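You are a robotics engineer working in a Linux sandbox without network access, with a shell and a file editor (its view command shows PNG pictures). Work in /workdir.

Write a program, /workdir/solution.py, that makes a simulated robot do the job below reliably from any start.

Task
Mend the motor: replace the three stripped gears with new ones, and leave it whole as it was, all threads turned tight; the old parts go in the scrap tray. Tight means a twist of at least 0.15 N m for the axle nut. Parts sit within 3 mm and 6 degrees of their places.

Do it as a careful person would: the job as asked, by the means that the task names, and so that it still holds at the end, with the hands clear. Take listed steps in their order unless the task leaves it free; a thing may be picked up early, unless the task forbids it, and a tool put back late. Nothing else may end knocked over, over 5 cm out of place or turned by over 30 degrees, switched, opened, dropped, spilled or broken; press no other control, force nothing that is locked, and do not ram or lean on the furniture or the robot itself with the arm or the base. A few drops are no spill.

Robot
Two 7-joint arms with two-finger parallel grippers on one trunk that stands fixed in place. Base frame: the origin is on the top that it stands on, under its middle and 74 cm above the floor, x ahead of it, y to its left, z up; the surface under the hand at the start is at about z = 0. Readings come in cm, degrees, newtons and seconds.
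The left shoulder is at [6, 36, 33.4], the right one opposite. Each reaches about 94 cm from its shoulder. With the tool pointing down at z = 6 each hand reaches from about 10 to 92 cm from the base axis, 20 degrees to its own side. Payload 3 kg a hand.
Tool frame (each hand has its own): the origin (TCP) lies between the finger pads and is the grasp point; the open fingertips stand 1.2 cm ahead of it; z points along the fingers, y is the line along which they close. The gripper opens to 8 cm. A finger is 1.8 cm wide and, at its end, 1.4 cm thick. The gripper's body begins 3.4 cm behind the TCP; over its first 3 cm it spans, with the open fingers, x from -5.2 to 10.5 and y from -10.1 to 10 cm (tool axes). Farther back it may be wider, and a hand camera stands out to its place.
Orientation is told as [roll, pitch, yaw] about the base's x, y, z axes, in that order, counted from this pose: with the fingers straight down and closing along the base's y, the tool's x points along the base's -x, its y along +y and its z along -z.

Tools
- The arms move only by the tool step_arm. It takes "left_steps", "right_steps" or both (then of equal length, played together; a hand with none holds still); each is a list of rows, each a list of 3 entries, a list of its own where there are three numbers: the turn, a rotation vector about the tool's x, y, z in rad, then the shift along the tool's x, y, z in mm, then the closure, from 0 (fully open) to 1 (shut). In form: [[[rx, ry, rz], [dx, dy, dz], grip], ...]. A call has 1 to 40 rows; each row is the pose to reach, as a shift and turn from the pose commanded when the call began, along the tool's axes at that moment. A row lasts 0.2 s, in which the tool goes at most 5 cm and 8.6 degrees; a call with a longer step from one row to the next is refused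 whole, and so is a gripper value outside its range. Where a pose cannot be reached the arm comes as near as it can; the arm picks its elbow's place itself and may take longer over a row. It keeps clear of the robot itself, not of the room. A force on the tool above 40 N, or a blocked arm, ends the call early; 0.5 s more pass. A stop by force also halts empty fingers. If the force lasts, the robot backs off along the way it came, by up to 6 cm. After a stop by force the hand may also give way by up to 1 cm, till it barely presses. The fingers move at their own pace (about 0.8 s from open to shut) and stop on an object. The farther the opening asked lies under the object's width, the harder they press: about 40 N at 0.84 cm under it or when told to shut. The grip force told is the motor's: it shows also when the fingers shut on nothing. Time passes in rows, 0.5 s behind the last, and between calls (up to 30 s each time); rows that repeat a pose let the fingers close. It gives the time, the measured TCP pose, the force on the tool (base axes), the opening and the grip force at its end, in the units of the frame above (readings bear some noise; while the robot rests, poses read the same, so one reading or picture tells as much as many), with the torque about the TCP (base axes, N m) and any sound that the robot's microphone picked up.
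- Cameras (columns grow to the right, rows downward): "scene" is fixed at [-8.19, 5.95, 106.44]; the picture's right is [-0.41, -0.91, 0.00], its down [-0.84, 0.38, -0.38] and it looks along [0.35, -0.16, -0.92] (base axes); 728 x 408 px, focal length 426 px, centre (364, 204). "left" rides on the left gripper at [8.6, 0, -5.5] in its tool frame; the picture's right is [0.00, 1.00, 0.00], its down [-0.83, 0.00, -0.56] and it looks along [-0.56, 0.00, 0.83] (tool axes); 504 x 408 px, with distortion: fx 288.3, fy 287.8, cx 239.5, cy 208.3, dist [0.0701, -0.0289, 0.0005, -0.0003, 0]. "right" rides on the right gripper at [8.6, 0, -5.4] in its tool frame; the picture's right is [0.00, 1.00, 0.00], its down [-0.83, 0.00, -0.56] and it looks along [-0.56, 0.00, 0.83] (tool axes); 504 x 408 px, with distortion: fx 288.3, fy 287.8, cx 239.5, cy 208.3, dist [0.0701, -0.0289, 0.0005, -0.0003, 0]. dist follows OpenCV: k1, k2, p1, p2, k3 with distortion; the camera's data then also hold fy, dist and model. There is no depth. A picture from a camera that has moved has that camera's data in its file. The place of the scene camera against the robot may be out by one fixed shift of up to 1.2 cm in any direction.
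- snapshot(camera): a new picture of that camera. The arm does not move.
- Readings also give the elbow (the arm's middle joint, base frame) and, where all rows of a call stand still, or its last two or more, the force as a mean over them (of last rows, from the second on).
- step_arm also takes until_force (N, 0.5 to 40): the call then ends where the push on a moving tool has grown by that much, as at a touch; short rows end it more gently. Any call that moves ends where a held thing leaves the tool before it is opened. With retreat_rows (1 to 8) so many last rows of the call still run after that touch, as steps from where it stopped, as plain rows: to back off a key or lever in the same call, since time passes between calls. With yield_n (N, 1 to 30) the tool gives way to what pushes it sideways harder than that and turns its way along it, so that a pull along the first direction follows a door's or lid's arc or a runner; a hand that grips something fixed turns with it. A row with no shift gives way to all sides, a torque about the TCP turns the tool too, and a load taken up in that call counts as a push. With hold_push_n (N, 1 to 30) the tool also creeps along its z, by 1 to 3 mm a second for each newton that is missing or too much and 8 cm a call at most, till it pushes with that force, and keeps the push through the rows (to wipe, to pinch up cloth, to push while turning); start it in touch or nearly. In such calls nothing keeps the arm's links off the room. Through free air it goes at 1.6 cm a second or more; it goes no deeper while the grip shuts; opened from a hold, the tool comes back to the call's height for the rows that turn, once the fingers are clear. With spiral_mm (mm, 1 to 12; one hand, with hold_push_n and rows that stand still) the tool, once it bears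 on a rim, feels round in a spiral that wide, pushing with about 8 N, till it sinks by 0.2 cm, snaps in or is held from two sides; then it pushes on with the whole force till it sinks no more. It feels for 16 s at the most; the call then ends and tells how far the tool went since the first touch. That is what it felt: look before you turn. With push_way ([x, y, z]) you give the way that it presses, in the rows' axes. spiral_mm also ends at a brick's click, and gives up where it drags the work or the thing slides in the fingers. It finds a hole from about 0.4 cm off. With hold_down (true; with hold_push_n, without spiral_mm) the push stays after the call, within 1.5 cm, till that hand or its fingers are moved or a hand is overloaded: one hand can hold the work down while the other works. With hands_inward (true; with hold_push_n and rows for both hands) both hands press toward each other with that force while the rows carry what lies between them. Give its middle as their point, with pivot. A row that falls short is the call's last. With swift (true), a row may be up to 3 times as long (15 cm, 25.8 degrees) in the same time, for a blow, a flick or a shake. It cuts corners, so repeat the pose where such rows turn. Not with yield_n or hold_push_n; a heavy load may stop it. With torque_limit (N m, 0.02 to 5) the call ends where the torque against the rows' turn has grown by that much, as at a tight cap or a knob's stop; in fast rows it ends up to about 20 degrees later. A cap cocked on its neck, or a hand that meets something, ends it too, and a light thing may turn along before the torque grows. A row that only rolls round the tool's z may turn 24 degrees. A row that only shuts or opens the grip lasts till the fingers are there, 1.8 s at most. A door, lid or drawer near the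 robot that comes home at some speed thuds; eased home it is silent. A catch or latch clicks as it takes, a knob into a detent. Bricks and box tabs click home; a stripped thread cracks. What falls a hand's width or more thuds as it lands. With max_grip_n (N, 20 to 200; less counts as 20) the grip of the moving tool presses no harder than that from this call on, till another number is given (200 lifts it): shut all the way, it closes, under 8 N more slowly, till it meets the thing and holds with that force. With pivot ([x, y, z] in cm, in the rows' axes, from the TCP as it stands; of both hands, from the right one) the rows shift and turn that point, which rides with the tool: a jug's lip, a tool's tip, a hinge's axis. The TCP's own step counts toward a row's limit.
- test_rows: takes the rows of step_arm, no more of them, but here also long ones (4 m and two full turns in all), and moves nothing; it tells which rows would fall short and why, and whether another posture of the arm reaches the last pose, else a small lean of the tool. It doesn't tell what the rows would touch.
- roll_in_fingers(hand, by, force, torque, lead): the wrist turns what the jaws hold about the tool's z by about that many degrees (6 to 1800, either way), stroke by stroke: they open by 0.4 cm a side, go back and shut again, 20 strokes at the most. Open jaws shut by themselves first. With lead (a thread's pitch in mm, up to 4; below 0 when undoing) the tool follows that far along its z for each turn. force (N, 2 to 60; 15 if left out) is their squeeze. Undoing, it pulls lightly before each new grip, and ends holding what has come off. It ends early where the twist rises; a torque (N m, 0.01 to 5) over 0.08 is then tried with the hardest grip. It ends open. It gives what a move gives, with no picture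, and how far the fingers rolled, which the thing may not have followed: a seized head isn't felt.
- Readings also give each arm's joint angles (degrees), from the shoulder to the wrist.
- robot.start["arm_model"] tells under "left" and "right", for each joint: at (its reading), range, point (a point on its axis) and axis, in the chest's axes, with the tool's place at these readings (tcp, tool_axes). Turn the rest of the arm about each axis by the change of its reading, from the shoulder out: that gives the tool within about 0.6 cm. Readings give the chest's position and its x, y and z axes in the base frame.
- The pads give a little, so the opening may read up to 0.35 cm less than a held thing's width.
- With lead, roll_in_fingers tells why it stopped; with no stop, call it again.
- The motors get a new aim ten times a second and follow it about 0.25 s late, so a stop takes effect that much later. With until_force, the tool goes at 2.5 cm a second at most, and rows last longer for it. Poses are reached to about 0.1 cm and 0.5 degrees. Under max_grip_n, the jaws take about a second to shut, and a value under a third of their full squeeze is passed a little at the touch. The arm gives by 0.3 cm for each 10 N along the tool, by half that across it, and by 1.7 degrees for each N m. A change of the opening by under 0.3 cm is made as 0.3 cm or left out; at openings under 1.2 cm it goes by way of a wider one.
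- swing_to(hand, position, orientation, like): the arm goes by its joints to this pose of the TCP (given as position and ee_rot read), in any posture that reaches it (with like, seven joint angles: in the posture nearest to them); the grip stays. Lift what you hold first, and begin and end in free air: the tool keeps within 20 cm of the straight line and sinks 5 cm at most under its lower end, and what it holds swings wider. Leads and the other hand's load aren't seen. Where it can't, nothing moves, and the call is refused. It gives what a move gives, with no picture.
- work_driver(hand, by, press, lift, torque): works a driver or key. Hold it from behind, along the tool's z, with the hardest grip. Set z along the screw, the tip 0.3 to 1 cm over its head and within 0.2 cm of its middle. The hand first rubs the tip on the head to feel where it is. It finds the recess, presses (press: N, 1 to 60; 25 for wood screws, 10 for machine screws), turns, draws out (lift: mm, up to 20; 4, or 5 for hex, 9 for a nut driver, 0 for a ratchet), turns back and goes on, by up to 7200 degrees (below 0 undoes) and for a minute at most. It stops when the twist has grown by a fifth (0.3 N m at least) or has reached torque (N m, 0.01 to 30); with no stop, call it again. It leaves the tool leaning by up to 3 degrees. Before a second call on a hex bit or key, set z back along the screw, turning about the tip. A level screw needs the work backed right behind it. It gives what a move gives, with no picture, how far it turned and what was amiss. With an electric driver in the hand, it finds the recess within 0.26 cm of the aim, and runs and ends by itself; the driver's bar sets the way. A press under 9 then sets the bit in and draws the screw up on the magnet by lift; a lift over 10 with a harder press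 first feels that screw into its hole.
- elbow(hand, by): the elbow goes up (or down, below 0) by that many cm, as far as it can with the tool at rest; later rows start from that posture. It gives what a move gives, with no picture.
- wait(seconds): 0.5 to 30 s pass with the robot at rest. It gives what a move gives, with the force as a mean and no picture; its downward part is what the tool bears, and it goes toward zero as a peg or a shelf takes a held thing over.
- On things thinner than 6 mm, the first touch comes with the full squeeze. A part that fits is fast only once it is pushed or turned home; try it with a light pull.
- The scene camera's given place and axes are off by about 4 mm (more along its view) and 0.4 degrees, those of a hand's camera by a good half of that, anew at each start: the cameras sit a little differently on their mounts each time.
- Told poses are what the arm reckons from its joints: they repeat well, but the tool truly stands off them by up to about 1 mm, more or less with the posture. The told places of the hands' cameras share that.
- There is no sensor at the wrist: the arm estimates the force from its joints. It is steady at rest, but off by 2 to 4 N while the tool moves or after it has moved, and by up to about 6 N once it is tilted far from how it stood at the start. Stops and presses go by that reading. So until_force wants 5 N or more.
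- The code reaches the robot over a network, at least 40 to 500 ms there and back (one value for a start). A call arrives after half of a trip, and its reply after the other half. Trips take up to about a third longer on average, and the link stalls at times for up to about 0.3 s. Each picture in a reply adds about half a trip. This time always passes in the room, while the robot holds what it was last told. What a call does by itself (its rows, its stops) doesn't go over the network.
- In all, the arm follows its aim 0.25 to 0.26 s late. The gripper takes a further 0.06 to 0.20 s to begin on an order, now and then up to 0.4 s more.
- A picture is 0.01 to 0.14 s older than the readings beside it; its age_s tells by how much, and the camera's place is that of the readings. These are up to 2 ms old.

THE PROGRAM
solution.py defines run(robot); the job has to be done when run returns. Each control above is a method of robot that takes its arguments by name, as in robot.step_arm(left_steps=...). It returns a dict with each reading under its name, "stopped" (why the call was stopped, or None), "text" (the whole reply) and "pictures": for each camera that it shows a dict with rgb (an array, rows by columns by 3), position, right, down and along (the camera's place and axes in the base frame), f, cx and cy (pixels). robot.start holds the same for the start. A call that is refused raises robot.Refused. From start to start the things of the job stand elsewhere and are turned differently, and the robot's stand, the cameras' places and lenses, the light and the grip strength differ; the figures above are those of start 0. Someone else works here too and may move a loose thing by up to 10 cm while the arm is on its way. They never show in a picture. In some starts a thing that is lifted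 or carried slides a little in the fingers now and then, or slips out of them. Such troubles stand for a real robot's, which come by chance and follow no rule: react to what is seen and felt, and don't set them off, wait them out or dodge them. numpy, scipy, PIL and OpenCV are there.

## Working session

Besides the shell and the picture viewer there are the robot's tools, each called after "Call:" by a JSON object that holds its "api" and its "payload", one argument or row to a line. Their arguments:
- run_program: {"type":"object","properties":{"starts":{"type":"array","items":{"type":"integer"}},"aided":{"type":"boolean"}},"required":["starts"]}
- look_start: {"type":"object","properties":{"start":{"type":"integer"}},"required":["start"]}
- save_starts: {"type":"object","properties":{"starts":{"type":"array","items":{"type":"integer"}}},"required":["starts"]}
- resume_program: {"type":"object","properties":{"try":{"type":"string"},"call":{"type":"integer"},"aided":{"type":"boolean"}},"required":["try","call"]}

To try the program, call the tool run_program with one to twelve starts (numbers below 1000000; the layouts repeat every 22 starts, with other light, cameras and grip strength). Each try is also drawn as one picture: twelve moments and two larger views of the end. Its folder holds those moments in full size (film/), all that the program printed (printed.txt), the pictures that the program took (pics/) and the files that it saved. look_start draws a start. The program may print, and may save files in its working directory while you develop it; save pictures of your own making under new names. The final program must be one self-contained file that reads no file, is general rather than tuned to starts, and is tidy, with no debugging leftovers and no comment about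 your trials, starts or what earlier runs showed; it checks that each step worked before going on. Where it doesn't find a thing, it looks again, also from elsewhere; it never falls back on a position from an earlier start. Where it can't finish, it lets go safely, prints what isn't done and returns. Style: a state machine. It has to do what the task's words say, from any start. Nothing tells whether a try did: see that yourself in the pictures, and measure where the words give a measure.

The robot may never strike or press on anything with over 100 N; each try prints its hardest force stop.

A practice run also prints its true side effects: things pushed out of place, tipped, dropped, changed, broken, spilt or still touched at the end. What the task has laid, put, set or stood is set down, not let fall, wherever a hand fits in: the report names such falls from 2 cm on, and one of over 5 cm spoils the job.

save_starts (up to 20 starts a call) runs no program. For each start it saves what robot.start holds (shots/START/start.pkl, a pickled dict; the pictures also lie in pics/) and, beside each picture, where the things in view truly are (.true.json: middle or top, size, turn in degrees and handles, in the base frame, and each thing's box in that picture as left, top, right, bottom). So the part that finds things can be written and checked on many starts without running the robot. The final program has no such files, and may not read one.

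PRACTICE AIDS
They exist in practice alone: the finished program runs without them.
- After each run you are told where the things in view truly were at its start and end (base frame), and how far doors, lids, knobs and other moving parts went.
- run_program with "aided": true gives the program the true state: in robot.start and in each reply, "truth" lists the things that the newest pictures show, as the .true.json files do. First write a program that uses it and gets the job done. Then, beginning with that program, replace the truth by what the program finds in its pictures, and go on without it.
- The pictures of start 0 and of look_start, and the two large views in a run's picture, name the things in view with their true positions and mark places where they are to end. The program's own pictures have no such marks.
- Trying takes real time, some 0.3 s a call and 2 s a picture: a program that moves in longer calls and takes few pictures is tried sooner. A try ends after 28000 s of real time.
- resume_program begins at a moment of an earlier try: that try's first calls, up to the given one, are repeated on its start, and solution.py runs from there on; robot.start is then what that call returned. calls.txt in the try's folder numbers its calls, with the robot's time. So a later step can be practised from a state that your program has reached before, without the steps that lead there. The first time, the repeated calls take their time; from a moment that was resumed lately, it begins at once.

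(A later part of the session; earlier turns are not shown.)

```bash
cd /workdir && cat src/c_eyes.py | head -c 29000
```

```text
# ---------------------------------------------------------------- edge models

def circle(radius, z, centre=(0, 0), count=None):
    """Points on an edge, each with the edge's direction there."""
    count = count or int(np.clip(24 * radius, 16, 90))
    angles = np.arange(count) * 360 / count
    return np.c_[centre + radius * heading(angles), np.full(count, z), heading(angles + 90), np.zeros(count)]


def segment(start, end, count):
    start, change = np.array(start, float), np.subtract(end, start)
    points = start + np.outer((np.arange(count) + 0.5) / count, change)
    return np.c_[points, np.tile(change / np.linalg.norm(change), (count, 1))]


def around(count, *edges):
    """The edges, mirrored about the x axis and repeated evenly round the z axis."""
    edges = np.vstack(edges)
    edges = np.vstack([edges, edges * [1, -1, 1, 1, -1, 1]]).reshape(-1, 3)
    turns = Rotation.from_euler('z', np.arange(count) * 360 / count, degrees=True).as_matrix()
    return np.vstack([(edges @ turn.T).reshape(-1, 6) for turn in turns])


def rectangle(corners, count):
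    return np.vstack([segment(a, b, count) for a, b in zip(corners, np.roll(corners, 1, 0))])


def shell_rims():
    return [circle(6.94, 5.52), circle(6.11, 6.27), circle(5.91, SHELL_DECK), circle(1.71, 8.0),
            around(18, circle(0.15, 5.52, (6.56, 0), 8)[:4])]


class Shape:
    """What a thing looks like: its edges, the colour of a face, the cylinders that hide edges,
    the likeness that is enough to know it by, its rough outline where that differs,
    and how far it may take on the colours of what it mirrors."""

    def __init__(self, edges, period, colour, face, solids=(), enough=0.35, rough=None, sheen=0.0):
        self.edges, self.period, self.solids, self.enough = np.vstack(edges), period, solids, enough
        self.colour, self.face, self.sheen = colour, face[:, :3], sheen
        self.radius = distance(self.edges, [0, 0]).max()
        self.rough = Shape(rough, 0, colour, face, solids, enough=0.65) if rough else self


def gear_shape(colour):
    bearing_rings = [circle(radius, 1.2, count=24) for radius in (0.4, 0.61, 0.93, 1.1)]
    teeth = around(GEAR_TEETH, segment([1.88, 0.13, 1.2], [2.15, 0.06, 1.2], 2))
    return Shape([*bearing_rings, teeth], TOOTH, colour, circle(1.5, 1.2, count=8), [(1.8, 0, 1.12)],
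                 rough=[circle(1.98, 1.2, count=32), circle(1.02, 1.2, count=32)])


SHELL_SOLIDS = ((6.05, 0, 6.25), (6.85, 5.25, 5.4), (1.62, 6, 7.9))
HEX_CORNER, HEX_FLAT = np.array([1.12, 0]), 0.97 * heading(30)
SHAPES = {
    NUT: Shape([circle(0.63, 1.2, count=24), circle(1.25, 0.23),
                around(6, segment([*HEX_CORNER, 1.2], [*HEX_FLAT, 1.2], 3), segment([*HEX_CORNER, 0.26], [*HEX_CORNER, 1.2], 2),
                       segment([*HEX_CORNER, 0.26], [*HEX_FLAT, 0.26], 2))],
               60, 'grey', circle(0.8, 1.2, count=8), [(0.88, 0, 1.12)], enough=0.3),
    SPACER: Shape([circle(1.09, 1.3), circle(0.65, 1.3, count=24), circle(1.09, 0)],
                  0, 'red', circle(0.87, 1.3, count=8), [(1.07, 0, 1.22)], enough=0.5),
    SHELL: Shape([*shell_rims(), circle(0.62, 8.0)], 20, 'grey', circle(4, 6.5, count=8), SHELL_SOLIDS),
    PLATE: Shape([circle(1.45, 1.4), circle(0.65, 1.4, count=24),
                  around(3, circle(0.89, 0.27, (PIN_CIRCLE, 0), 20)[:5], circle(0.45, 0.27, (PIN_CIRCLE, 0), 12)[:6],
                         segment([1.1, 1.31, 0.27], [3.45, 0.89, 0.27], 8))],
                 120, 'grey', circle(1.05, 1.4, count=8), [(1.43, 0, 1.32)]),
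    OLD_GEAR: gear_shape('orange'),
    NEW_GEAR: gear_shape('grey')}


def all_round(kind, underside, solids):
    """A part's shape with the edges of its underside too."""
    shape = SHAPES[kind]
    inside = np.c_[shape.face[:, :2], np.full(len(shape.face), kind.height / 2)]
    return Shape([shape.edges, *underside], shape.period, shape.colour, inside, solids, enough=0.3, sheen=0.9 * (kind is NUT))


GEAR_UNDERSIDE = [SHAPES[NEW_GEAR].edges * [1, 1, 0, 1, 1, 1]]
ALL_ROUND = {
    NUT: all_round(NUT, [circle(1.25, 0), circle(0.63, 0, count=24)], [(0.88, 0.08, 1.12), (1.15, 0.05, 0.18)]),
    SPACER: all_round(SPACER, [circle(0.65, 0, count=24)], [(1.05, 0.08, 1.22)]),
    SHELL: all_round(SHELL, [], SHELL_SOLIDS),
    PLATE: all_round(PLATE, [circle(0.65, 0, count=24)], [(1.4, 0.08, 1.32)]),
    OLD_GEAR: all_round(OLD_GEAR, GEAR_UNDERSIDE, [(2.1, 0.08, 1.1)]),
    NEW_GEAR: all_round(NEW_GEAR, GEAR_UNDERSIDE, [(2.1, 0.08, 1.1)])}
CLOSED_MOTOR = Shape([*shell_rims(), circle(1.07, 8.0), circle(1.25, 9.45)], 20, 'grey', circle(4, 6.5, count=8),
                     SHELL_SOLIDS + ((1.03, 8, 9.3), (1.2, 9.35, 9.42), (0.9, 9.3, 10.45), (0.55, 10, 10.8)))
CORNERS = np.array([[1, 1], [1, -1], [-1, -1], [-1, 1]])
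TRAY = Shape([rectangle(np.c_[CORNERS * TRAY_SIZE / 2, np.full(4, TRAY_RIM)], 20)], 180, 'red',
             np.vstack([rectangle(np.c_[CORNERS * (TRAY_SIZE / 2 - 0.6), np.full(4, TRAY_RIM)], 4), circle(5.5, 3, count=8)]),
             enough=0.5)
LEAFLET = Shape([rectangle([[x, y * LEAFLET_WIDTH / 2, LEAFLET_SLOPE * x]
                            for x, y in (CORNERS + [1, 0]) * [LEAFLET_HEIGHT / LEAFLET_SLOPE / 2, 1]], 20)],
                360, 'grey', segment([3, -18, 3 * LEAFLET_SLOPE], [3, 18, 3 * LEAFLET_SLOPE], 8))


# ---------------------------------------------------------------- pictures

def sample(image, pixels):
    flat = pixels.reshape(-1, 2).astype(np.float32)
    padded = np.resize(flat, (len(flat) // 1000 + 1, 1000, 2))
    values = cv2.remap(image, padded, None, cv2.INTER_LINEAR, borderMode=cv2.BORDER_REPLICATE)
    return values.reshape(-1, *image.shape[2:])[:len(flat)].reshape(pixels.shape[:-1] + image.shape[2:])


def edge_field(image, blur):
    """For each pixel, a vector at twice the gradient's angle, of length near 1 on a clear edge."""
    smooth = cv2.GaussianBlur(image, (0, 0), blur)
    level = cv2.GaussianBlur(image.mean(2), (0, 0), 2 * blur)[..., None] + 25
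    across, down = (cv2.Sobel(smooth, cv2.CV_32F, *order) * blur / (8 * level) for order in ((1, 0), (0, 1)))
    field = np.dstack([(across ** 2 - down ** 2).mean(2), 2 * (across * down).mean(2)])
    return field / (np.linalg.norm(field, axis=2, keepdims=True) + 0.03 ** 2)


def colour_maps(image):
    """Where the picture shows each of the colours that tell the things apart."""
    red, green, blue = np.moveaxis(np.log(cv2.GaussianBlur(image, (0, 0), 0.8) + 3), -1, 0)
    warmth, greenness = red - green, green - (red + blue) / 2
    table = (greenness > 0.085) & (warmth < 0.07)
    maps = {'table': table, 'red': warmth > 0.6, 'orange': (warmth > 0.22) & (warmth < 0.7),
            'grey': ~table & (abs(warmth - 0.08) < 0.2)}
    return {name: where.astype(np.float32) for name, where in maps.items()}


class View:
    """A picture from a hand's camera."""

    def __init__(self, arm):
        picture = arm.robot.snapshot(camera=arm.name)['pictures'][arm.name]
        self.arm, self.hand, self.yaw, self.opening = arm, frame(arm.pose), arm.pose[5], arm.width
        self.image = picture['rgb'].astype(np.float32)
        self.told = np.eye(4)
        self.told[:3, :3] = np.transpose([picture[key] for key in ('right', 'down', 'along')])
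        self.told[:3, 3] = carried(self.hand, arm.camera_place)
        self.focus = np.array([picture['f'], picture.get('fy', picture['f'])])
        self.centre = np.array([picture['cx'], picture['cy']])
        self.lens = picture.get('dist', np.zeros(5))
        self.colours, self.fields = colour_maps(self.image), {}

    @property
    def camera(self):
        return self.told @ frame(self.arm.mount)

    def pixels(self, points):
        camera = self.camera
        seen = (points - camera[:3, 3]) @ camera[:3, :3]
        x, y = np.moveaxis(np.clip(seen[..., :2] / np.maximum(seen[..., 2:], 0.1), -1.2, 1.2), -1, 0)
        k1, k2, p1, p2, k3 = self.lens
        r2 = x * x + y * y
        gain = 1 + r2 * (k1 + r2 * (k2 + r2 * k3))
        return self.centre + self.focus * np.stack([x * gain + 2 * p1 * x * y + p2 * (r2 + 2 * x * x),
                                                    y * gain + 2 * p2 * x * y + p1 * (r2 + 2 * y * y)], -1)

    def scale(self, point):
        """Pixels to the cm at that point."""
        return self.focus[0] / np.linalg.norm(point[:3] - self.camera[:3, 3])

    def within(self, pixels, border=3):
        return np.all((pixels > border) & (pixels < np.array(self.image.shape[1::-1]) - 1 - border), -1)

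    def shows(self, points, solids=()):
        """Which points lie in the picture and behind neither the fingers nor a (pose, cylinder)."""
        eye = self.camera[:3, 3]
        in_hand = carried(np.linalg.inv(self.hand), np.vstack([eye, points]))
        depth = np.linspace(-1.2, 3.3, 16)
        share = (depth - in_hand[0, 2]) / np.minimum(in_hand[1:, 2:] - in_hand[0, 2], -0.01)
        x, y = (in_hand[0, k] + share * (in_hand[1:, k, None] - in_hand[0, k]) for k in (0, 1))
        flare = np.maximum(depth - 0.8, 0)
        outward = abs(y) - self.opening / 2
        hidden = ((share < 1) & (abs(x) < 1.05 + 0.2 * flare) & (outward > 0.3 * flare - 0.15)
                  & (outward < 1.6 + 0.9 * flare)).any(1)
        rays = (eye - points) / np.linalg.norm(eye - points, axis=1, keepdims=True)
        for pose, (radius, bottom, top) in solids:
            along = points[:, None] + rays[:, None] * np.geomspace(0.12, 14, 40)[:, None]
            inside = carried(np.linalg.inv(frame(pose)), along)
            hidden |= ((distance(inside, [0, 0]) < radius) & (inside[..., 2] > bottom) & (inside[..., 2] < top)).any(1)
        return self.within(self.pixels(points)) & ~hidden

    def visible(self, shape, pose, solids=()):
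        own = [(pose, solid) for solid in shape.solids]
        return shape.edges[self.shows(carried(frame(pose), shape.edges[:, :3]), own + list(solids))]

    def coloured(self, colour, points):
        pixels = self.pixels(points)
        return np.where(self.within(pixels), sample(self.colours[colour], pixels), 0.4)

    def tint(self, shape, face):
        """How well the colour at the points of a face suits the shape, up to 1."""
        return shape.sheen + (1 - shape.sheen) * self.coloured(shape.colour, face).mean(-1)

    def trace(self, edges, pose, shifts=0.0):
        """The edges' pixels and normals in the picture."""
        matrix = frame(pose)
        points = carried(matrix, edges[:, :3]) + shifts
        pixels = self.pixels(points)
        tangents = self.pixels(points + 0.01 * edges[:, 3:] @ matrix[:3, :3].T) - pixels
        normals = tangents[..., ::-1] * [1, -1]
        return pixels, normals / (np.linalg.norm(normals, axis=-1, keepdims=True) + 1e-9)

    def match(self, edges, pose, shifts=0.0, blur=1.0):
        """How well the edges lie on the picture's, up to 1, for each shift of the pose."""
        if blur not in self.fields:
            self.fields[blur] = edge_field(self.image, blur)
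        pixels, normals = self.trace(edges, pose, shifts)
        field, (x, y) = sample(self.fields[blur], pixels), np.moveaxis(normals, -1, 0)
        agreement = (field[..., 0] * (x * x - y * y) + field[..., 1] * 2 * x * y) * self.within(pixels)
        return agreement.sum(-1) / max(len(edges), 1)

    def nearest_edges(self, pixels, normals, reach):
        """How far along each normal the picture's edge lies, and how clear it is."""
        steps = np.arange(-reach - 2, reach + 2.1, 0.5)
        lines = pixels[:, None] + steps[:, None] * normals[:, None]
        sideways = normals[:, None, ::-1] * [1, -1]
        colours = sum(sample(self.image, lines + k * sideways) for k in (-0.7, 0, 0.7)) / 3
        slopes = np.linalg.norm(ndimage.gaussian_filter1d(colours, 1.3, axis=1, order=1), axis=2)
        peaks = (slopes >= np.roll(slopes, 1, 1)) & (slopes >= np.roll(slopes, -1, 1)) & (abs(steps) <= reach)
        clarity = peaks * slopes / (slopes + 0.04 * (colours.mean((1, 2))[:, None] + 25))
        best = np.clip((clarity * np.exp(-0.5 * (steps / reach) ** 2)).argmax(1), 1, len(steps) - 2)
        before, peak, after = (slopes[np.arange(len(best)), best + k] for k in (-1, 0, 1))
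        offsets = steps[best] + 0.25 * (after - before) / np.maximum(2 * peak - before - after, 1e-3)
        return offsets, clarity[np.arange(len(best)), best] ** 2


# ---------------------------------------------------------------- fitting models to pictures

LYING = (1, 1, 0.005, 0.05, 0.05, 3)     # spreads of x, y, z, roll, pitch and yaw
HELD = (1, 1, 0.2, 3, 3, 3)
TUMBLED = (1, 1, 1, 15, 15, 15)
MOUNT_SPREAD = (0.25, 0.25, 0.5, 0.3, 0.3, 0.3)


def refine(views, shape, pose, spread, solids=(), reaches=(3, 2, 2, 1.5), with_mount=False):
    """Moves a model onto the pictures' edges, within the given spread of each of its six numbers.
    With with_mount, the camera's place on its mount is found along with it."""
    arm = views[0].arm
    spread = np.r_[spread, MOUNT_SPREAD if with_mount else ()]
    values = np.r_[pose, arm.mount]
    expected = np.r_[pose, np.zeros(6)][:len(spread)]
    seen = [view.visible(shape, pose, solids) for view in views]

    def traces(values):
        arm.mount = values[6:]
        return [view.trace(edges, values[:6]) for view, edges in zip(views, seen)]

    if min(map(len, seen)) < 10:
        return pose
    for reach in reaches:
        now = traces(values)
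        offsets, clarity = np.hstack([view.nearest_edges(*trace, reach) for view, trace in zip(views, now)])
        pixels, normals = np.concatenate(now, 1)
        slopes = np.transpose([((np.concatenate(traces(values + 0.01 * unit), 1)[0] - pixels) * normals).sum(1) * 100
                               for unit in np.eye(12)[:len(spread)]]) * spread
        change, away = np.zeros(len(spread)), (values[:len(spread)] - expected) / spread
        for _ in range(5):
            weights = clarity / (1 + ((offsets - slopes @ change) / (0.3 * reach)) ** 2)
            change = np.linalg.solve(slopes.T * weights @ slopes + np.eye(len(spread)), slopes.T * weights @ offsets - away)
        values[:len(spread)] += change * spread
    arm.mount = values[6:]
    return values[:6]


def level_shifts(reach, step):
    steps = step * np.arange(-(reach // step), reach // step + 1)
    return np.stack(np.meshgrid(steps, steps, [0]), -1).reshape(-1, 1, 3)


def likeness(view, shape, pose, solids=()):
    """How well the model lies on the picture, up to 1."""
    edges = view.visible(shape, pose, solids)
    face = carried(frame(pose), shape.face)
    face = face[view.shows(face, solids)]
    if not len(edges) or not len(face):
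        return 0.0
    return view.match(edges, pose) * view.tint(shape, face) * min(1.0, 2 * len(edges) / len(shape.edges))


def uniqueness(view, shape, pose, solids=()):
    """The likeness, less what is left of it when the model slides off, as it could along a straight edge."""
    slides = circle(shape.radius, 0, count=120)[:, None, :3]
    return likeness(view, shape, pose, solids) - 0.7 * view.match(view.visible(shape, pose, solids), pose, slides).max()


def candidates(view, shape, guess, reach, turn, blur):
    """Poses at the guess's height where the shape's colour and blurred edges are, the best first."""
    face = carried(frame(guess), shape.face)
    shifts = level_shifts(reach, blur / view.scale(guess))
    shifts = shifts[view.coloured(shape.colour, face + shifts).mean(1) > 0.45]
    shifts = shifts[view.shows(face.mean(0) + shifts[:, 0]) | (distance(shifts[:, 0], [0, 0]) < 1)]
    if not len(shifts):
        return []
    edges = shape.edges[np.linspace(0, len(shape.edges) - 1, 48).astype(int)]
    turn = min(turn, shape.period / 2)
    poses = [turned(guess, by) for by in np.arange(-turn, turn + 0.1, 4.5)]
    scores = np.array([view.match(edges, pose, shifts, blur)
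                       * view.coloured(shape.colour, carried(frame(pose), shape.face) + shifts).mean(1) for pose in poses])
    found, best = [], scores.max(0)
    while len(found) < 8 and best.max() > max(0.1, 0.5 * scores.max()):
        k = best.argmax()
        found.append(poses[scores[:, k].argmax()] + np.r_[shifts[k, 0], 0, 0, 0])
        best[distance(shifts[:, 0], shifts[k, 0]) < 0.3 * shape.radius] = 0
    return found


def nudged(view, shape, pose, solids):
    """The best pose within a few pixels, at any turn of a finely repeating shape."""
    edges, scale = view.visible(shape, pose, solids), view.scale(pose)
    shifts = level_shifts(3.3 / scale, 0.8 / scale)
    turn = shape.period / 2 if shape.period <= 20 else 3
    poses = [turned(pose, by) for by in np.arange(-turn, turn + 0.01, np.degrees(1.2 / (shape.radius * scale)))]
    scores = np.array([view.match(edges, option, shifts) for option in poses])
    k, n = np.unravel_index(scores.argmax(), scores.shape)
    return poses[k] + np.r_[shifts[n, 0], 0, 0, 0]


def locate(view, shape, guess, reach, solids=(), turn=180.0, spread=LYING):
    """The (likeness, pose) of what looks like the shape within reach of a guess, the best first."""
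    blur = max(1.4, round(shape.radius * view.scale(guess) / 25, 1))
    found = []
    for pose in candidates(view, shape.rough, guess, reach, turn, blur):
        pose = refine([view], shape.rough, pose, spread, solids, reaches=(2 * blur, blur + 1))
        fine = shape if view.scale(pose) > 10 else shape.rough
        pose = refine([view], fine, nudged(view, fine, pose, solids), spread, solids, reaches=(2, 1.5))
        score = likeness(view, fine, pose, solids)
        if score > fine.enough:
            found.append((score, pose))
    return distinct(found, shape.radius)


def distinct(found, apart):
    found = sorted(found, key=lambda entry: -entry[0])
    return [(score, pose) for k, (score, pose) in enumerate(found)
            if all(distance(pose, better) > apart for _, better in found[:k])]


def fit_mount(views, shape, guess, depth):
    """Fits a thing's pose and the camera's mount, beginning with the camera so far ahead of its told place."""
    arm = views[0].arm
    arm.mount = np.array([0, 0, depth, 0, 0, 0])
    places, shifts = [], level_shifts(0.5, 0.05)
    for view in views:
        found = candidates(view, shape, guess, 2.5, 0, blur=3.0) or [guess]
        scores = view.match(view.visible(shape, found[0])[::2], found[0], shifts, blur=2.0)
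        places += list(found[0][:2] + shifts[scores.argmax(), 0, :2])
    turns = np.vstack([np.c_[np.eye(2), view.hand[:2, :2]] for view in views])
    place, offset = np.linalg.lstsq(turns, places, rcond=None)[0].reshape(2, 2)
    arm.mount[:3] -= (views[0].hand[:3, :2] @ offset) @ views[0].told[:3, :3]
    pose = refine(views, shape, np.r_[place, guess[2:]], LYING, reaches=(5, 4, 3), with_mount=True)
    return sum(likeness(view, shape, pose) for view in views), pose, arm.mount


def calibrate(views, shape, guess):
    """Finds how the camera sits on its mount from views of one thing from several sides, and gives its pose."""
    fits = [fit_mount(views, shape, guess, depth) for depth in np.linspace(-1.05, 1.05, 7)]
    _, pose, views[0].arm.mount = max(fits, key=lambda fit: fit[0])
    pose = max((turned(pose, by) for by in np.arange(0, shape.period, 0.5)),
               key=lambda option: sum(likeness(view, shape, option) for view in views))
    return refine(views, shape, pose, LYING, with_mount=True)


def in_fingers(view, kind, guess):
    """The pose of a held part, which may have slid or tipped in the fingers; None if it isn't there."""
    shape = SHAPES[kind]
    found = [hit for sunk in (0, 0.35, 0.7) for hit in locate(view, shape, raised(guess, -sunk), 0.6, spread=HELD)]
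    if not found:
        return None
    pose = max(found, key=lambda entry: entry[0])[1]
    if kind is SHELL:
        pose[5] = guess[5] + wrap(pose[5] - guess[5], shape.period)
    if abs(pose[2] - guess[2]) > 0.15 or np.linalg.norm(pose[3:5] - guess[3:5]) > 2.5:
        return pose
    return refine([view], shape, np.r_[pose[:2], guess[2:5], pose[5]], LYING)


def on_post(view, kind, home, solids):
    """The pose of a part that is on its axle or pin, at any height; None if it isn't there."""
    found = []
    for z in np.arange(kind.seat, kind.entry + 0.5, 0.5):
        for score, pose in locate(view, SHAPES[kind], at_height(home, z), 0.4, solids):
            ray = pose[:3] + [0, 0, kind.height] - view.camera[:3, 3]
            pose[:3] += ray * ((home - pose)[:2] @ ray[:2]) / (ray[:2] @ ray[:2])
            if distance(pose, home) < 0.3 and abs(pose[2] - z) < 0.6:
                found.append((score, pose))
    return max(found, key=lambda entry: entry[0])[1] if found else None


def patches(view, kind, guess, reach):
    """The (contrast, place) of patches of a part's size and colour, at the guess's height, the best first."""
    shifts = level_shifts(reach, 0.25 * kind.radius)
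    shifts = shifts[view.within(view.pixels(guess[:3] + shifts[:, 0]))]
    inner, outer = (view.coloured(SHAPES[kind].colour, guess[:3] + circle(share * kind.radius, 0, count=12)[:, :3] + shifts).mean(1)
                    for share in (0.6, 1.7))
    contrast = inner - outer
    found = [(contrast[k], guess[:3] + shifts[k, 0]) for k in np.argsort(-contrast)[:150] if contrast[k] > 0.45]
    return [hit for hit in distinct(found, kind.radius) if view.shows(hit[1][None])[0]]


def attitudes(kind, middle):
    """Poses with the given middle that cover the ways in which a part may lie."""
    spins = {NUT: (0, 30), PLATE: range(0, 120, 15)}.get(kind, (0,))
    slants = (0, 20, 40, 65, 90) if kind.reversible else (0, 20, 45, 105, 180) if kind is NUT else (0, 20, 160, 180)
    for tip in slants:
        for way in np.linspace(0, 360, 1 + int(20 * np.sin(np.radians(tip)) ** 0.7), endpoint=False):
            for spin in spins:
                turn = Rotation.from_euler('ZXZ', [way, tip, spin], degrees=True)
                yield np.r_[middle - turn.apply([0, 0, kind.height / 2]), turn.as_euler('xyz', degrees=True)]


def tumbled(views, kind, middle, solids=(), toward=None):
    """The likeness and pose of a part that lies any way up near a point, from several views of it.
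    It may also lie some way along the line from there toward the camera that saw the point."""
    shape, step = ALL_ROUND[kind], max(0.2, 0.07 * kind.radius)
    span = step * np.arange(-7, 8)
    shifts = np.stack(np.meshgrid(span, span, span if toward is None else np.arange(span[0], 3.5, step)), -1).reshape(-1, 1, 3)
    if toward is not None:
        shifts[..., :2] += shifts[..., 2:] * (toward - middle)[:2] / (toward - middle)[2]
        shifts = shifts[middle[2] + shifts[:, 0, 2] > 0.3]
    blur = round(step * views[0].scale(middle) * 0.6, 1)
    tried = []
    for pose in attitudes(kind, middle):
        colour = np.mean([view.tint(shape, carried(frame(pose), shape.face) + shifts) for view in views], 0)
        resting = abs(carried(frame(pose), kind.rims())[:, 2].min() + shifts[:, 0, 2] - middle[2] + kind.height / 2) < step
        likely = np.argsort(-colour - 0.5 * resting)[:1100]
        seen = [view.visible(shape, pose, solids) for view in views]
        scores = colour[likely] * sum(view.match(edges[::1 + len(edges) // 50], pose, shifts[likely], blur)
                                      for view, edges in zip(views, seen))
        tried.append((scores.max(), pose + np.r_[shifts[likely[scores.argmax()], 0], 0, 0, 0]))
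    found = []
    for _, pose in sorted(tried, key=lambda entry: -entry[0])[:10]:
        pose = refine(views, shape, pose, TUMBLED, solids, reaches=(2 * blur, 3, 3))
        spun = [pose_of(frame(pose) @ frame(pose_at([0, 0], 0, spin))) for spin in np.linspace(0, shape.period, 9)]
        pose = max(spun, key=lambda option: sum(likeness(view, shape, option, solids) for view in views))
        pose = refine(views, shape, pose, TUMBLED, solids, reaches=(3, 2, 1.5))
        found.append((np.mean([uniqueness(view, shape, pose, solids) for view in views]), pose))
    score, pose = max(found, key=lambda entry: entry[0])
    if kind.reversible and slant(frame(pose)) > 90:
        pose = pose_of(frame(pose) @ frame(np.array([0, 0, kind.height, 180, 0, 0])))
    return score, pose


def lettering(view, shell):
    """The fine light marks on the shell's top, by radius and by degree of the shell's own angle."""
    radii, angles = np.meshgrid(np.arange(2.6, 5.6, 0.1), np.arange(360), indexing='ij')
    points = carried(frame(shell), np.dstack([radii[..., None] * heading(angles), np.full(radii.shape, SHELL_DECK)]))
    grey = sample(view.image.mean(2), view.pixels(points))
    marks = np.clip(cv2.morphologyEx(np.log(grey + 10), cv2.MORPH_TOPHAT, np.ones((5, 5))) - 0.15, 0, 0.3)
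    seen = view.shows(points.reshape(-1, 3), [(shell, (2.0, 6, 8.3)), (shell, (1.5, 8, 11.2))]).reshape(radii.shape)
    return ndimage.gaussian_filter(marks * seen, 1.5, mode=('nearest', 'wrap'))


def by_lettering(view, shell, known):
    """The shell's pose with the one of its eighteen like yaws at which the lettering lies as known."""
    marks = lettering(view, shell)
    return turned(shell, max(range(-180, 180, 20), key=lambda by: (np.roll(marks, -by, 1) * known).sum()))


class Bench:
    """The bare table, as far as some pictures show it."""
    CORNER, CELLS = np.array([-10, -100]), (110, 200)

    def __init__(self, views):
        cells = np.indices(self.CELLS).reshape(2, -1).T
        points = np.c_[cells + self.CORNER, np.zeros(len(cells))]
        bare = np.any([view.coloured('table', points) > 0.5 for view in views], 0).reshape(self.CELLS)
        bare = ndimage.binary_opening(bare, iterations=2)
        self.map = ndimage.distance_transform_edt(bare) - ndimage.distance_transform_edt(~bare)
        self.far_edge = np.median([np.nonzero(line)[0].max() for line in bare.T if line.any()]) + self.CORNER[0]

    def room(self, points):
        cells = np.clip(np.round(points[..., :2] - self.CORNER).astype(int), 0, np.array(self.CELLS) - 1)
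        return self.map[cells[..., 0], cells[..., 1]]

    def clutter(self, points):
        """The gap to whatever covers the table, taken to be twice as high as it is far from bare table."""
        return self.room(points) + 0.5 * points[..., 2]

    def wall(self, points):
        return self.far_edge - points[..., 0]
```

```bash
cd /workdir && sed -n 1,400p src/d_job.py
```

```text
# ---------------------------------------------------------------- the job

CRUISE = AXLE_TOP + 3.3      # height of the TCP that clears the axle with a small part in hand
LOOKOUT = 40.0               # height of the TCP for a wide view
HOVER = 6.0                  # of the TCP over a grip, for the last look
TRAY_HOVER = 12.0            # likewise over the tray, to see all of it
PATIENCE = 14                # setbacks, searches and second tries in one move before the job is given up
NUT_TORQUE = 0.3             # N m
LEANS = (-19, 45)            # the range of the hand's pitch with the fingertips at the table


@dataclass(eq=False)
class Part:
    kind: Kind
    pin: int = None             # which of the three pins a gear belongs on
    home: np.ndarray = None     # its pose in the motor
    pose: np.ndarray = None     # where it was last known to be
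    in_motor: bool = True

    @property
    def upright(self):
        return slant(frame(self.pose)) < 1


def cheapest_first(options):
    return [option for _, option in sorted(options, key=lambda entry: entry[0])]


def grip_pose(kind, pose, yaw, lean):
    """The hand's pose on an upright part."""
    height = kind.grip_height + (0 if kind.lean else 0.25 * abs(np.sin(np.radians(lean))))
    return pose_at(pose[:2] + (0.12 * heading(yaw) if kind.lean else 0), pose[2] + height, yaw, lean)


class Job:
    """A state machine: each state is a method that returns the next one."""

    def __init__(self, robot):
        self.robot = robot
        self.arms = {name: Arm(robot, name) for name in SIDES}
        self.arm = self.arms['left']
        self.nut, self.spacer, self.shell, self.plate = (Part(kind) for kind in (NUT, SPACER, SHELL, PLATE))
        self.old = [Part(OLD_GEAR, pin) for pin in range(3)]
        self.new = [Part(NEW_GEAR, pin, in_motor=False) for pin in range(3)]
        covers = [self.nut, self.spacer, self.shell, self.plate]
        self.parts = covers + self.old + self.new
        self.moves = ([(part, self.set_aside) for part in covers] + [(part, self.scrap) for part in self.old]
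                      + [(part, self.fit) for part in self.new + covers[::-1]])
        self.axle = self.leaflet = self.tray = self.pegs = self.bench = self.lettering = self.shell_spot = None
        self.held = None        # the frame of the held part, seen from the hand
        self.grip = None        # the hand's pose for the coming grasp
        self.goal = None        # of the last travel
        self.setbacks, self.failed_goals = 0, []
        self.unchecked = list(self.old)

    def run(self):
        state = self.find_motor
        while state:
            state = self.attempt(state) if self.setbacks <= PATIENCE else self.give_up()

    def attempt(self, state):
        print('STATE', state.__name__, self.moves[0][0].kind.name if self.moves else '')  # dev
        try:
            return state()
        except (Setback, self.robot.Refused) as setback:
            print(f'{state.__name__}: {setback}')
            if isinstance(setback, Slipped) and self.held is not None:
                self.part.pose, self.part.in_motor, self.held = pose_of(frame(self.arm.pose) @ self.held), False, None
            elif self.goal is not None:
                self.failed_goals.append(self.goal)
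            self.setbacks += 1
            return self.recover

    @property
    def part(self):
        return self.moves[0][0] if self.moves else None

    @property
    def destination(self):
        return self.moves[0][1]

    def move_done(self):
        self.moves.pop(0)
        self.setbacks, self.failed_goals = 0, []
        return self.next_move

    # ------------------------------------------------ getting about

    def obstacles(self):
        """For each known thing but the part in work, a function that gives the gap to it."""
        things = [post([2, 0], 6, 12), post([-1, 0], 3, 90)]
        things += [post(xy, radius, top) for xy in SHOULDERS.values() for radius, top in ((10.6, 14), (9.8, 45))]
        if self.bench is not None:
            things.append(self.bench.wall)
        if self.leaflet is not None:
            things.append(leaflet_wedge(self.leaflet))
        if self.tray is not None:
            things.append(tray_walls(self.tray))
        if self.axle is not None:
            things += [post(self.axle, 7, SHELL.seat + SHELL_DECK - 0.3 if self.shell.in_motor else OLD_GEAR.seat - 0.3),
                       post(self.axle, 1.7, AXLE_TOP)]
        for part in self.parts:
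            if part is not self.part and part.pose is not None:
                kind, z = part.kind, part.pose[2]
                things += [post(part.pose, kind.radius, z + min(kind.height, SHELL_DECK) - 0.3), post(part.pose, 1.1, z + kind.height)]
        return things

    def gaps(self, points, poses):
        """The least gap to each obstacle as the hand, with these points on it, goes through the poses."""
        poses = np.atleast_2d(poses)
        placed = riding(points, poses)
        gaps = [gap(placed).min() for gap in [table_top, *self.obstacles()]]
        if self.leaflet is not None:
            gaps.append(leaflet_wedge(self.leaflet)(forearm_points(self.arm, poses)).min())
        return np.array(gaps)

    def clutter_gap(self, points, pose):
        placed = np.hstack([riding(points, pose[None]), forearm_points(self.arm, pose[None])])
        return self.bench.clutter(placed).min()

    def outline(self):
        """Points on the hand and on what it holds."""
        points = hand_points(max(self.arm.width, self.arm.opening))
        return points if self.held is None else np.vstack([points, carried(self.held, self.part.kind.rims())])

    def routes(self, goal):
        """Clear ways to a pose, the best first: up, across by one corner at most, and down."""
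        start, points = self.arm.pose, self.outline()
        wanted = np.minimum(2.5, self.gaps(points, [start, goal]) - 0.15)
        across = bearing(goal - start) + 90
        sides = (0, 180) if distance(start, goal) > 15 else range(0, 360, 60)
        asides = [np.zeros(2)] + [by * heading(across + side) for by in (4, 8, 13) for side in sides]
        options = []
        for height, aside in product(max(start[2], goal[2]) + np.array([0, 3, 6, 9, 12, 16, 20, 26]), asides):
            corners = start, (start + goal) / 2 + np.r_[aside, 0, 0, 0, 0], goal
            path = [*[self.arm.drawn_in(at_height(corner, height)) for corner in corners], goal]
            line = line_through([start, *path], step=1.5, turn=8)
            options.append((height + 0.3 * np.linalg.norm(aside) + 3 * cramp(self.arm, line), (path, line)))
        return (path for path, line in cheapest_first(options) if np.all(self.gaps(points, line) >= wanted))

    def travel(self, goals, above):
        """Goes to so far above the first of the goals that the arm can reach, and returns that goal.
        Goals like those that have led to a setback come last."""
        def failures(goal):
            return sum(np.all(abs(wrap(goal - failed)) < [2.5, 2.5, 2.5, 10, 10, 35]) for failed in self.failed_goals)
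        for goal in sorted(goals, key=failures):
            for path in islice(self.routes(raised(goal, above(goal) if callable(above) else above)), 3):
                if self.arm.can_follow([*path, goal]):
                    self.goal = goal
                    self.arm.move(*path, step=3.5 if self.held is None else 2.5)
                    return goal
        raise Setback('no way leads there')

    def look_from(self, xy, yaw, z=LOOKOUT):
        self.travel([pose_at(xy, z, option) for option in self.arm.yaws(np.array(xy), yaw)], 0)
        return View(self.arm)

    def viewpoints(self, point, aways, earlier=()):
        """The hand's poses that show a point from so far away and from another side than the earlier views, the best first."""
        arm, points, costs = self.arm, self.outline(), []
        yaws = [yaw for yaw in arm.yaws(point, 0, 30) if all(abs(wrap(yaw - other)) > 55 for other in earlier)]
        for away, lean, yaw in product(aways, (0, 25), yaws):
            pose = pose_at([0, 0], 0, yaw, lean)
            pose[:3] = point - carried(frame(pose), np.array([0.5, 0, -away]))
            if self.gaps(points, pose).min() > 2:
                sight = np.linspace(carried(frame(pose), arm.camera_place), point, 60)
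                sight = sight[np.linalg.norm(sight - point, axis=1) > 1.2]
                blocked = min(gap(sight).min() for gap in self.obstacles()) < -0.1
                costs.append((away + lean / 5 + abs(yaw - arm.pose[5]) / 40 + 3 * cramp(arm, pose) + 20 * blocked, pose))
        return cheapest_first(costs)

    def look_at(self, point, aways, earlier=()):
        self.travel(self.viewpoints(point, aways, earlier)[:10], 0)
        return View(self.arm)

    def ranked(self, poses, points, handicap=lambda pose: 0):
        """The poses with enough room for the hand on its way down, the most comfortable first."""
        costs = []
        for pose in poses:
            line = [raised(pose, by) for by in np.linspace(0, HOVER, 4)]
            room = self.gaps(points, line).min()
            if room > 0.3:
                crowded = max(0, 1 - self.clutter_gap(points, pose)) if self.bench.room(pose) > 0 else 0
                twist = abs(pose[5] - self.arm.easy_yaw(pose))
                cost = 4 * max(0, 2.5 - room) + crowded + 2 * cramp(self.arm, line) + twist / 120 + abs(pose[4]) / 6
                costs.append((cost + handicap(pose), pose))
        return cheapest_first(costs)

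    def motor_grips(self, part):
        """The hand's poses on a part that sits in the motor, the best first."""
        kind, home = part.kind, part.home
        if part.pin is not None:
            wishes = [bearing(home[:2] - self.axle) + off for off in (0, 10, -10, 20, -20)]
        elif kind is PLATE:
            wishes = sorted(wrap(home[5] + 60 + np.array([0, 120, 240])), key=abs)
        else:
            wishes = -self.arm.side * np.array([120, 150, 180, 90])
        return [grip_pose(kind, home, yaw, kind.lean) for wish in wishes for yaw in self.arm.yaws(home, wish)]

    def bench_grips(self, part):
        """The hand's poses on a loose part, the best first."""
        kind, pose = part.kind, part.pose
        if not part.upright:
            return self.righting_grips(part)
        if kind is PLATE:
            yaws = self.arm.yaws(pose, pose[5] + 60, 120)
        elif kind is SHELL:
            yaws = [yaw for grip in self.motor_grips(part) for yaw in self.arm.yaws(pose, pose[5] + grip[5] - part.home[5])]
        else:
            yaws = self.arm.yaws(pose, pose[5], 60 if kind is NUT else 15)
        points = hand_points(kind.width + 1.4)
        usual, leaning = ([grip_pose(kind, pose, yaw, lean) for lean in leans for yaw in yaws]
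                          for leans in ([kind.lean], [lean for lean in (0, 15, 30, *LEANS) if abs(lean - kind.lean) > 5]))
        askew = [turned(grip, by) for grip in usual + leaning for by in (-15, 15)] if kind is NUT else []
        return [grip for grips in (usual, leaning, askew) for grip in self.ranked(grips, points)[:10]]

    def righting_grips(self, part):
        """The hand's poses on a part that has tipped, first those from which a turn of the wrist brings it nearest to upright."""
        kind, matrix = part.kind, frame(part.pose)
        place = carried(matrix, np.array([0, 0, kind.grip_height if slant(matrix) < 45 else kind.height / 2]))
        place[2] = max(place[2], carried(matrix, kind.rims())[:, 2].min() + 1.4)
        pitches = np.array([frame(pose_at(place, 0, 0, pitch))[2, :3] for pitch in np.linspace(*LEANS, 33)])

        def handicap(grip):
            up = matrix[:3, 2] @ frame(grip)[:3, :3]
            return np.degrees(np.arccos(np.clip(pitches @ up, -1, 1)).min()) / 2 + 20 * abs(up[1])

        grips = [pose_at(place, place[2] + 0.004 * abs(lean), yaw, lean)
                 for lean in (0, 15, 30, *LEANS) for yaw in self.arm.yaws(place, bearing(matrix[:3, 2]), 15)]
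        return self.ranked(grips, hand_points(kind.width + 1.8), handicap)[:25]

    def parking(self, part):
        """Spots on the bare table for a part, each with a yaw of the hand, the best first."""
        arm, kind = self.arm, part.kind
        spots = np.stack(np.meshgrid(np.arange(20, 70, 2.0), np.arange(-70, 71, 2.0), [0.5]), -1).reshape(-1, 3)
        around = np.min([gap(spots) for gap in [self.bench.room, *self.obstacles()]], 0) - kind.radius
        if self.shell.in_motor and part is not self.shell:
            around = np.minimum(around, distance(spots, self.shell_spot) - SHELL.radius - kind.radius - 1)
        usable = (around > 1.2) & (abs(distance(spots, arm.shoulder) - 45) < 17)
        points, found = hand_points(kind.width + 1.4), []
        for spot, free in zip(spots[usable], around[usable]):
            cost = distance(spot, self.axle) + 1.5 * max(0, 17 - leaflet_wedge(self.leaflet)(spot)) + max(0, 5 - free)
            for turn in (-60, -30, 0, 30, 60) if kind.lean else (0, 45, 90):
                hand = grip_pose(kind, pose_at(spot, 0), bearing(spot[:2] - arm.shoulder) - arm.side * turn, kind.lean)
                room = min(free, self.gaps(points, hand)[1:].min(), self.clutter_gap(points, hand) + 0.5)
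                if room > 1:
                    found.append((cost + 6 * max(0, 3 - room) + 3 * cramp(arm, hand), (spot[:2], hand[5])))
        return cheapest_first(found)

    # ------------------------------------------------ seeing

    def seek(self, what, shape, guess, reach, lookouts, count=1, turn=180.0):
        """Looks from one place after another till that many of a thing are seen."""
        for xy, yaw in lookouts:
            view = self.look_from(xy, yaw)
            found = locate(view, shape, guess, reach, turn=turn)
            if len(found) >= count:
                return view, [pose for _, pose in found[:count]]
        raise Setback(f'{what} not found')

    def may_be(self, view, part, point):
        """Whether what the view shows at a point is neither another part nor a picture on the leaflet."""
        for other in self.parts:
            if other is not part and other.pose is not None and other.kind is not SHELL and (other.kind is part.kind or not other.in_motor):
                gap = np.linalg.norm(view.pixels(other.kind.middle(other.pose)) - view.pixels(point)) / view.scale(point)
                if gap < np.clip(0.8 * other.kind.radius, 1.2, 1.7):
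                    return False
        return point[2] > 0 and leaflet_wedge(self.leaflet)(np.linspace(point, view.camera[:3, 3])).min() > -0.5

    def sightings(self, view, part, guess, reach):
        """The poses at which the view shows the part lying loose and upright, the likeliest first."""
        found = [pose for _, pose in locate(view, SHAPES[part.kind], pose_at(guess, guess[2]), reach)
                 if self.may_be(view, part, part.kind.middle(pose))]
        return [by_lettering(view, pose, self.lettering) for pose in found] if part.kind is SHELL else found

    def clues(self, view, part):
        """Points where the view shows something like the part, on any surface it may have fallen on, the best first."""
        kind, here = part.kind, self.arm.pose
        tops = [SHELL.seat + SHELL_DECK] if self.shell.in_motor else [OLD_GEAR.seat, SUN_TOP, PIN_TOP]
        low = [(here, 0, 24), *[(peg, BOARD_TOP, 3.8) for peg in self.pegs]]
        high = [(peg, PEG_SEAT, 2) for peg in self.pegs] + [(self.axle, z, 7) for z in tops]
        if not self.shell.in_motor and part is not self.shell:
            high.append((self.shell.pose, SHELL_DECK, 6))
        found = [(1 + score, kind.middle(pose)) for xy, z, reach in low + high if distance(xy, here) < 24 + reach
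                 for score, pose in locate(view, SHAPES[kind], pose_at(xy, z), reach)]
        if kind not in (SHELL, PLATE):
            found += [hit for xy, z, reach in low for hit in patches(view, kind, pose_at(xy, z + kind.height / 2), reach)
                      if z or self.bench.room(hit[1]) > -1 or self.in_tray(hit[1])]
        return [point for _, point in distinct(found, 1.2) if self.may_be(view, part, point)]

    def examine(self, part, point, seen_from):
        """Looks closely from two sides. The pose of the part, however it lies near the point, or None."""
        kind, views = part.kind, []
        for _ in range(2):
            try:
                views.append(self.look_at(point, kind.height / 2 + np.array([6, 9, 12, 17]), [view.yaw for view in views]))
            except Setback:
                return None
        score, pose = tumbled(views, kind, point, [self.axle_solid], toward=seen_from.camera[:3, 3])
        print('  . EXAMINE', point, score, pose)  # dev
        lowest = carried(frame(pose), kind.rims())[:, 2].min()
        on_bare_table = self.bench.room(kind.middle(pose)) > kind.radius and lowest < 0.6
        if (score < ALL_ROUND[kind].enough * (0.6 if on_bare_table else 1) or lowest < -0.6
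                or not all(self.may_be(view, part, kind.middle(pose)) for view in views)):
            return None
        if slant(frame(pose)) < (12 if kind is NUT else 5):
            pose = pose_at(kind.middle(pose), max(0.0, kind.middle(pose)[2] - kind.height / 2), pose[5])
        return by_lettering(views[1], pose, self.lettering) if kind is SHELL else pose

    def in_tray(self, point):
        along, across, z = local(self.tray, point[:3])
        return abs(along) < TRAY_SIZE[0] / 2 - 0.8 and abs(across) < TRAY_SIZE[1] / 2 - 0.8 and z < TRAY_RIM

    @property
    def axle_solid(self):
        return pose_at(self.axle, 0), (0.65, SUN_TOP, AXLE_TOP)

    def seen_in_motor(self, part, view=None):
        """The pose of a part on its axle or pin, or None."""
        view = view or View(self.arm)
        pose = on_post(view, part.kind, part.home, [self.axle_solid])
        return by_lettering(view, pose, self.lettering) if part.kind is SHELL and pose is not None else pose

    def sits(self, part, pose):
        period = 360 if part.kind is SHELL else SHAPES[part.kind].period
        return (abs(pose[2] - part.kind.seat) < 0.28
                and (part.kind not in (SHELL, PLATE) or abs(wrap(pose[5] - part.home[5], period)) < 4))

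    def measure_held(self):
        if slant(self.held) > 50:
            return
        kind, hand, view = self.part.kind, frame(self.arm.pose), View(self.arm)
        guess = pose_of(hand @ self.held)
        seen = in_fingers(view, kind, guess)
        if seen is None:
            score, seen = tumbled([view], kind, kind.middle(guess))
            print('TUMBLED IN HAND', score, seen)  # dev
            if score < 0.75 * ALL_ROUND[kind].enough:
                raise Setback('the part is not seen in the fingers')
        print('  . HELD', pose_of(self.held), pose_of(np.linalg.inv(hand) @ frame(seen)))  # dev
        self.held = np.linalg.inv(hand) @ frame(seen)

    # ------------------------------------------------ states: getting to know the bench

    def find_motor(self):
        if self.axle is None:
            self.arms['right'].rest()
            self.arm.move(at_height(self.arm.pose, LOOKOUT), pose_at([38, 0], LOOKOUT, -60))
        lookouts = [([26, 0], 180), ([30, 15], 180), ([30, -15], 180), ([30, 0], 0)]
        _, (motor,) = self.seek('motor', CLOSED_MOTOR, pose_at([24, 0], SHELL.seat), 30, lookouts)
        self.axle = motor[:2]
        if distance(self.axle, self.arm.shoulder) < 31:
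            self.arm.move(pose_at([40, 10], LOOKOUT, 0))
            self.arm.rest()
            self.arm = self.arms['right']
            self.arm.move(pose_at([40, -20], LOOKOUT + 4, 0), pose_at([36, 0], LOOKOUT, 0))
        return self.survey

    def survey(self):
        """Finds the things round the motor, then the motor's exact place together with the camera's."""
        side, axle = self.arm.side, self.axle
        behind = [(axle + [13, aside], 180) for aside in (0, 12, -12)]
        wide, _ = self.seek('new gears', SHAPES[NEW_GEAR], pose_at(axle + [8, 0], PEG_SEAT), 40, behind, count=3)
        ahead = [(axle + [14, aside], 0) for aside in (0, 8, -8)]
        front, (self.leaflet,) = self.seek('leaflet', LEAFLET, pose_at(axle + [20, 0], 0), 14, ahead, turn=27)
        beside = self.look_from(axle + [24, 38 * side], 0)
        close = [self.look_from(axle, yaw * side + 5 * self.setbacks, z) for yaw, z in ((-30, 23), (-210, 23), (-120, CRUISE))]
        home = calibrate(close, CLOSED_MOTOR, pose_at(axle, SHELL.seat))
        home = refine([*close, wide], CLOSED_MOTOR, home, LYING, with_mount=True)
        if min(likeness(view, CLOSED_MOTOR, home) for view in close) < 0.4:
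            raise Setback('the pictures of the motor do not agree')
        self.axle, self.lettering = home[:2], sum(lettering(view, home) for view in close)
        for part in (self.nut, self.spacer, self.shell):
            part.home = part.pose = at_height(home, part.kind.seat)

        gears = [pose for _, pose in locate(wide, SHAPES[NEW_GEAR], pose_at(axle + [8, 0], PEG_SEAT), 40)]
        for part, pose in zip(self.new, sorted(gears[:3], key=lambda gear: distance(gear, axle))):
            part.pose = pose
        self.pegs = [part.pose[:2] for part in self.new]
        trays = locate(wide, TRAY, pose_at(axle + [8, 0], 0), 36)
        self.tray = trays[0][1] if trays else self.seek('scrap tray', TRAY, pose_at(axle + [8, 0], 0), 45, behind[1:])[1][0]
        self.bench = Bench([wide, front, beside])
        spots = self.parking(self.shell)
        if not spots:
            raise Setback('no room on the table')
        self.shell_spot = spots[0][0]
        print('  . SURVEY', home, self.arm.mount, self.tray, self.leaflet, self.shell_spot)  # dev
        return self.next_move

    def inspect_gearing(self):
        """The plate's arms lie on the pins, and each gear meshes with one tooth pointing straight outward."""
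        self.plate.home = pose_at(self.axle, PLATE.seat)
        for yaw in (180, -120 * self.arm.side, -60 * self.arm.side):
            seen = self.seen_in_motor(self.plate, self.look_from(self.axle + 2 * heading(yaw + 180), yaw, CRUISE + 1))
            if seen is not None:
                break
        else:
            self.plate.home = None
            raise Setback('retaining plate not found')
        self.plate.home = self.plate.pose = pose_at(self.axle, PLATE.seat, seen[5])
```

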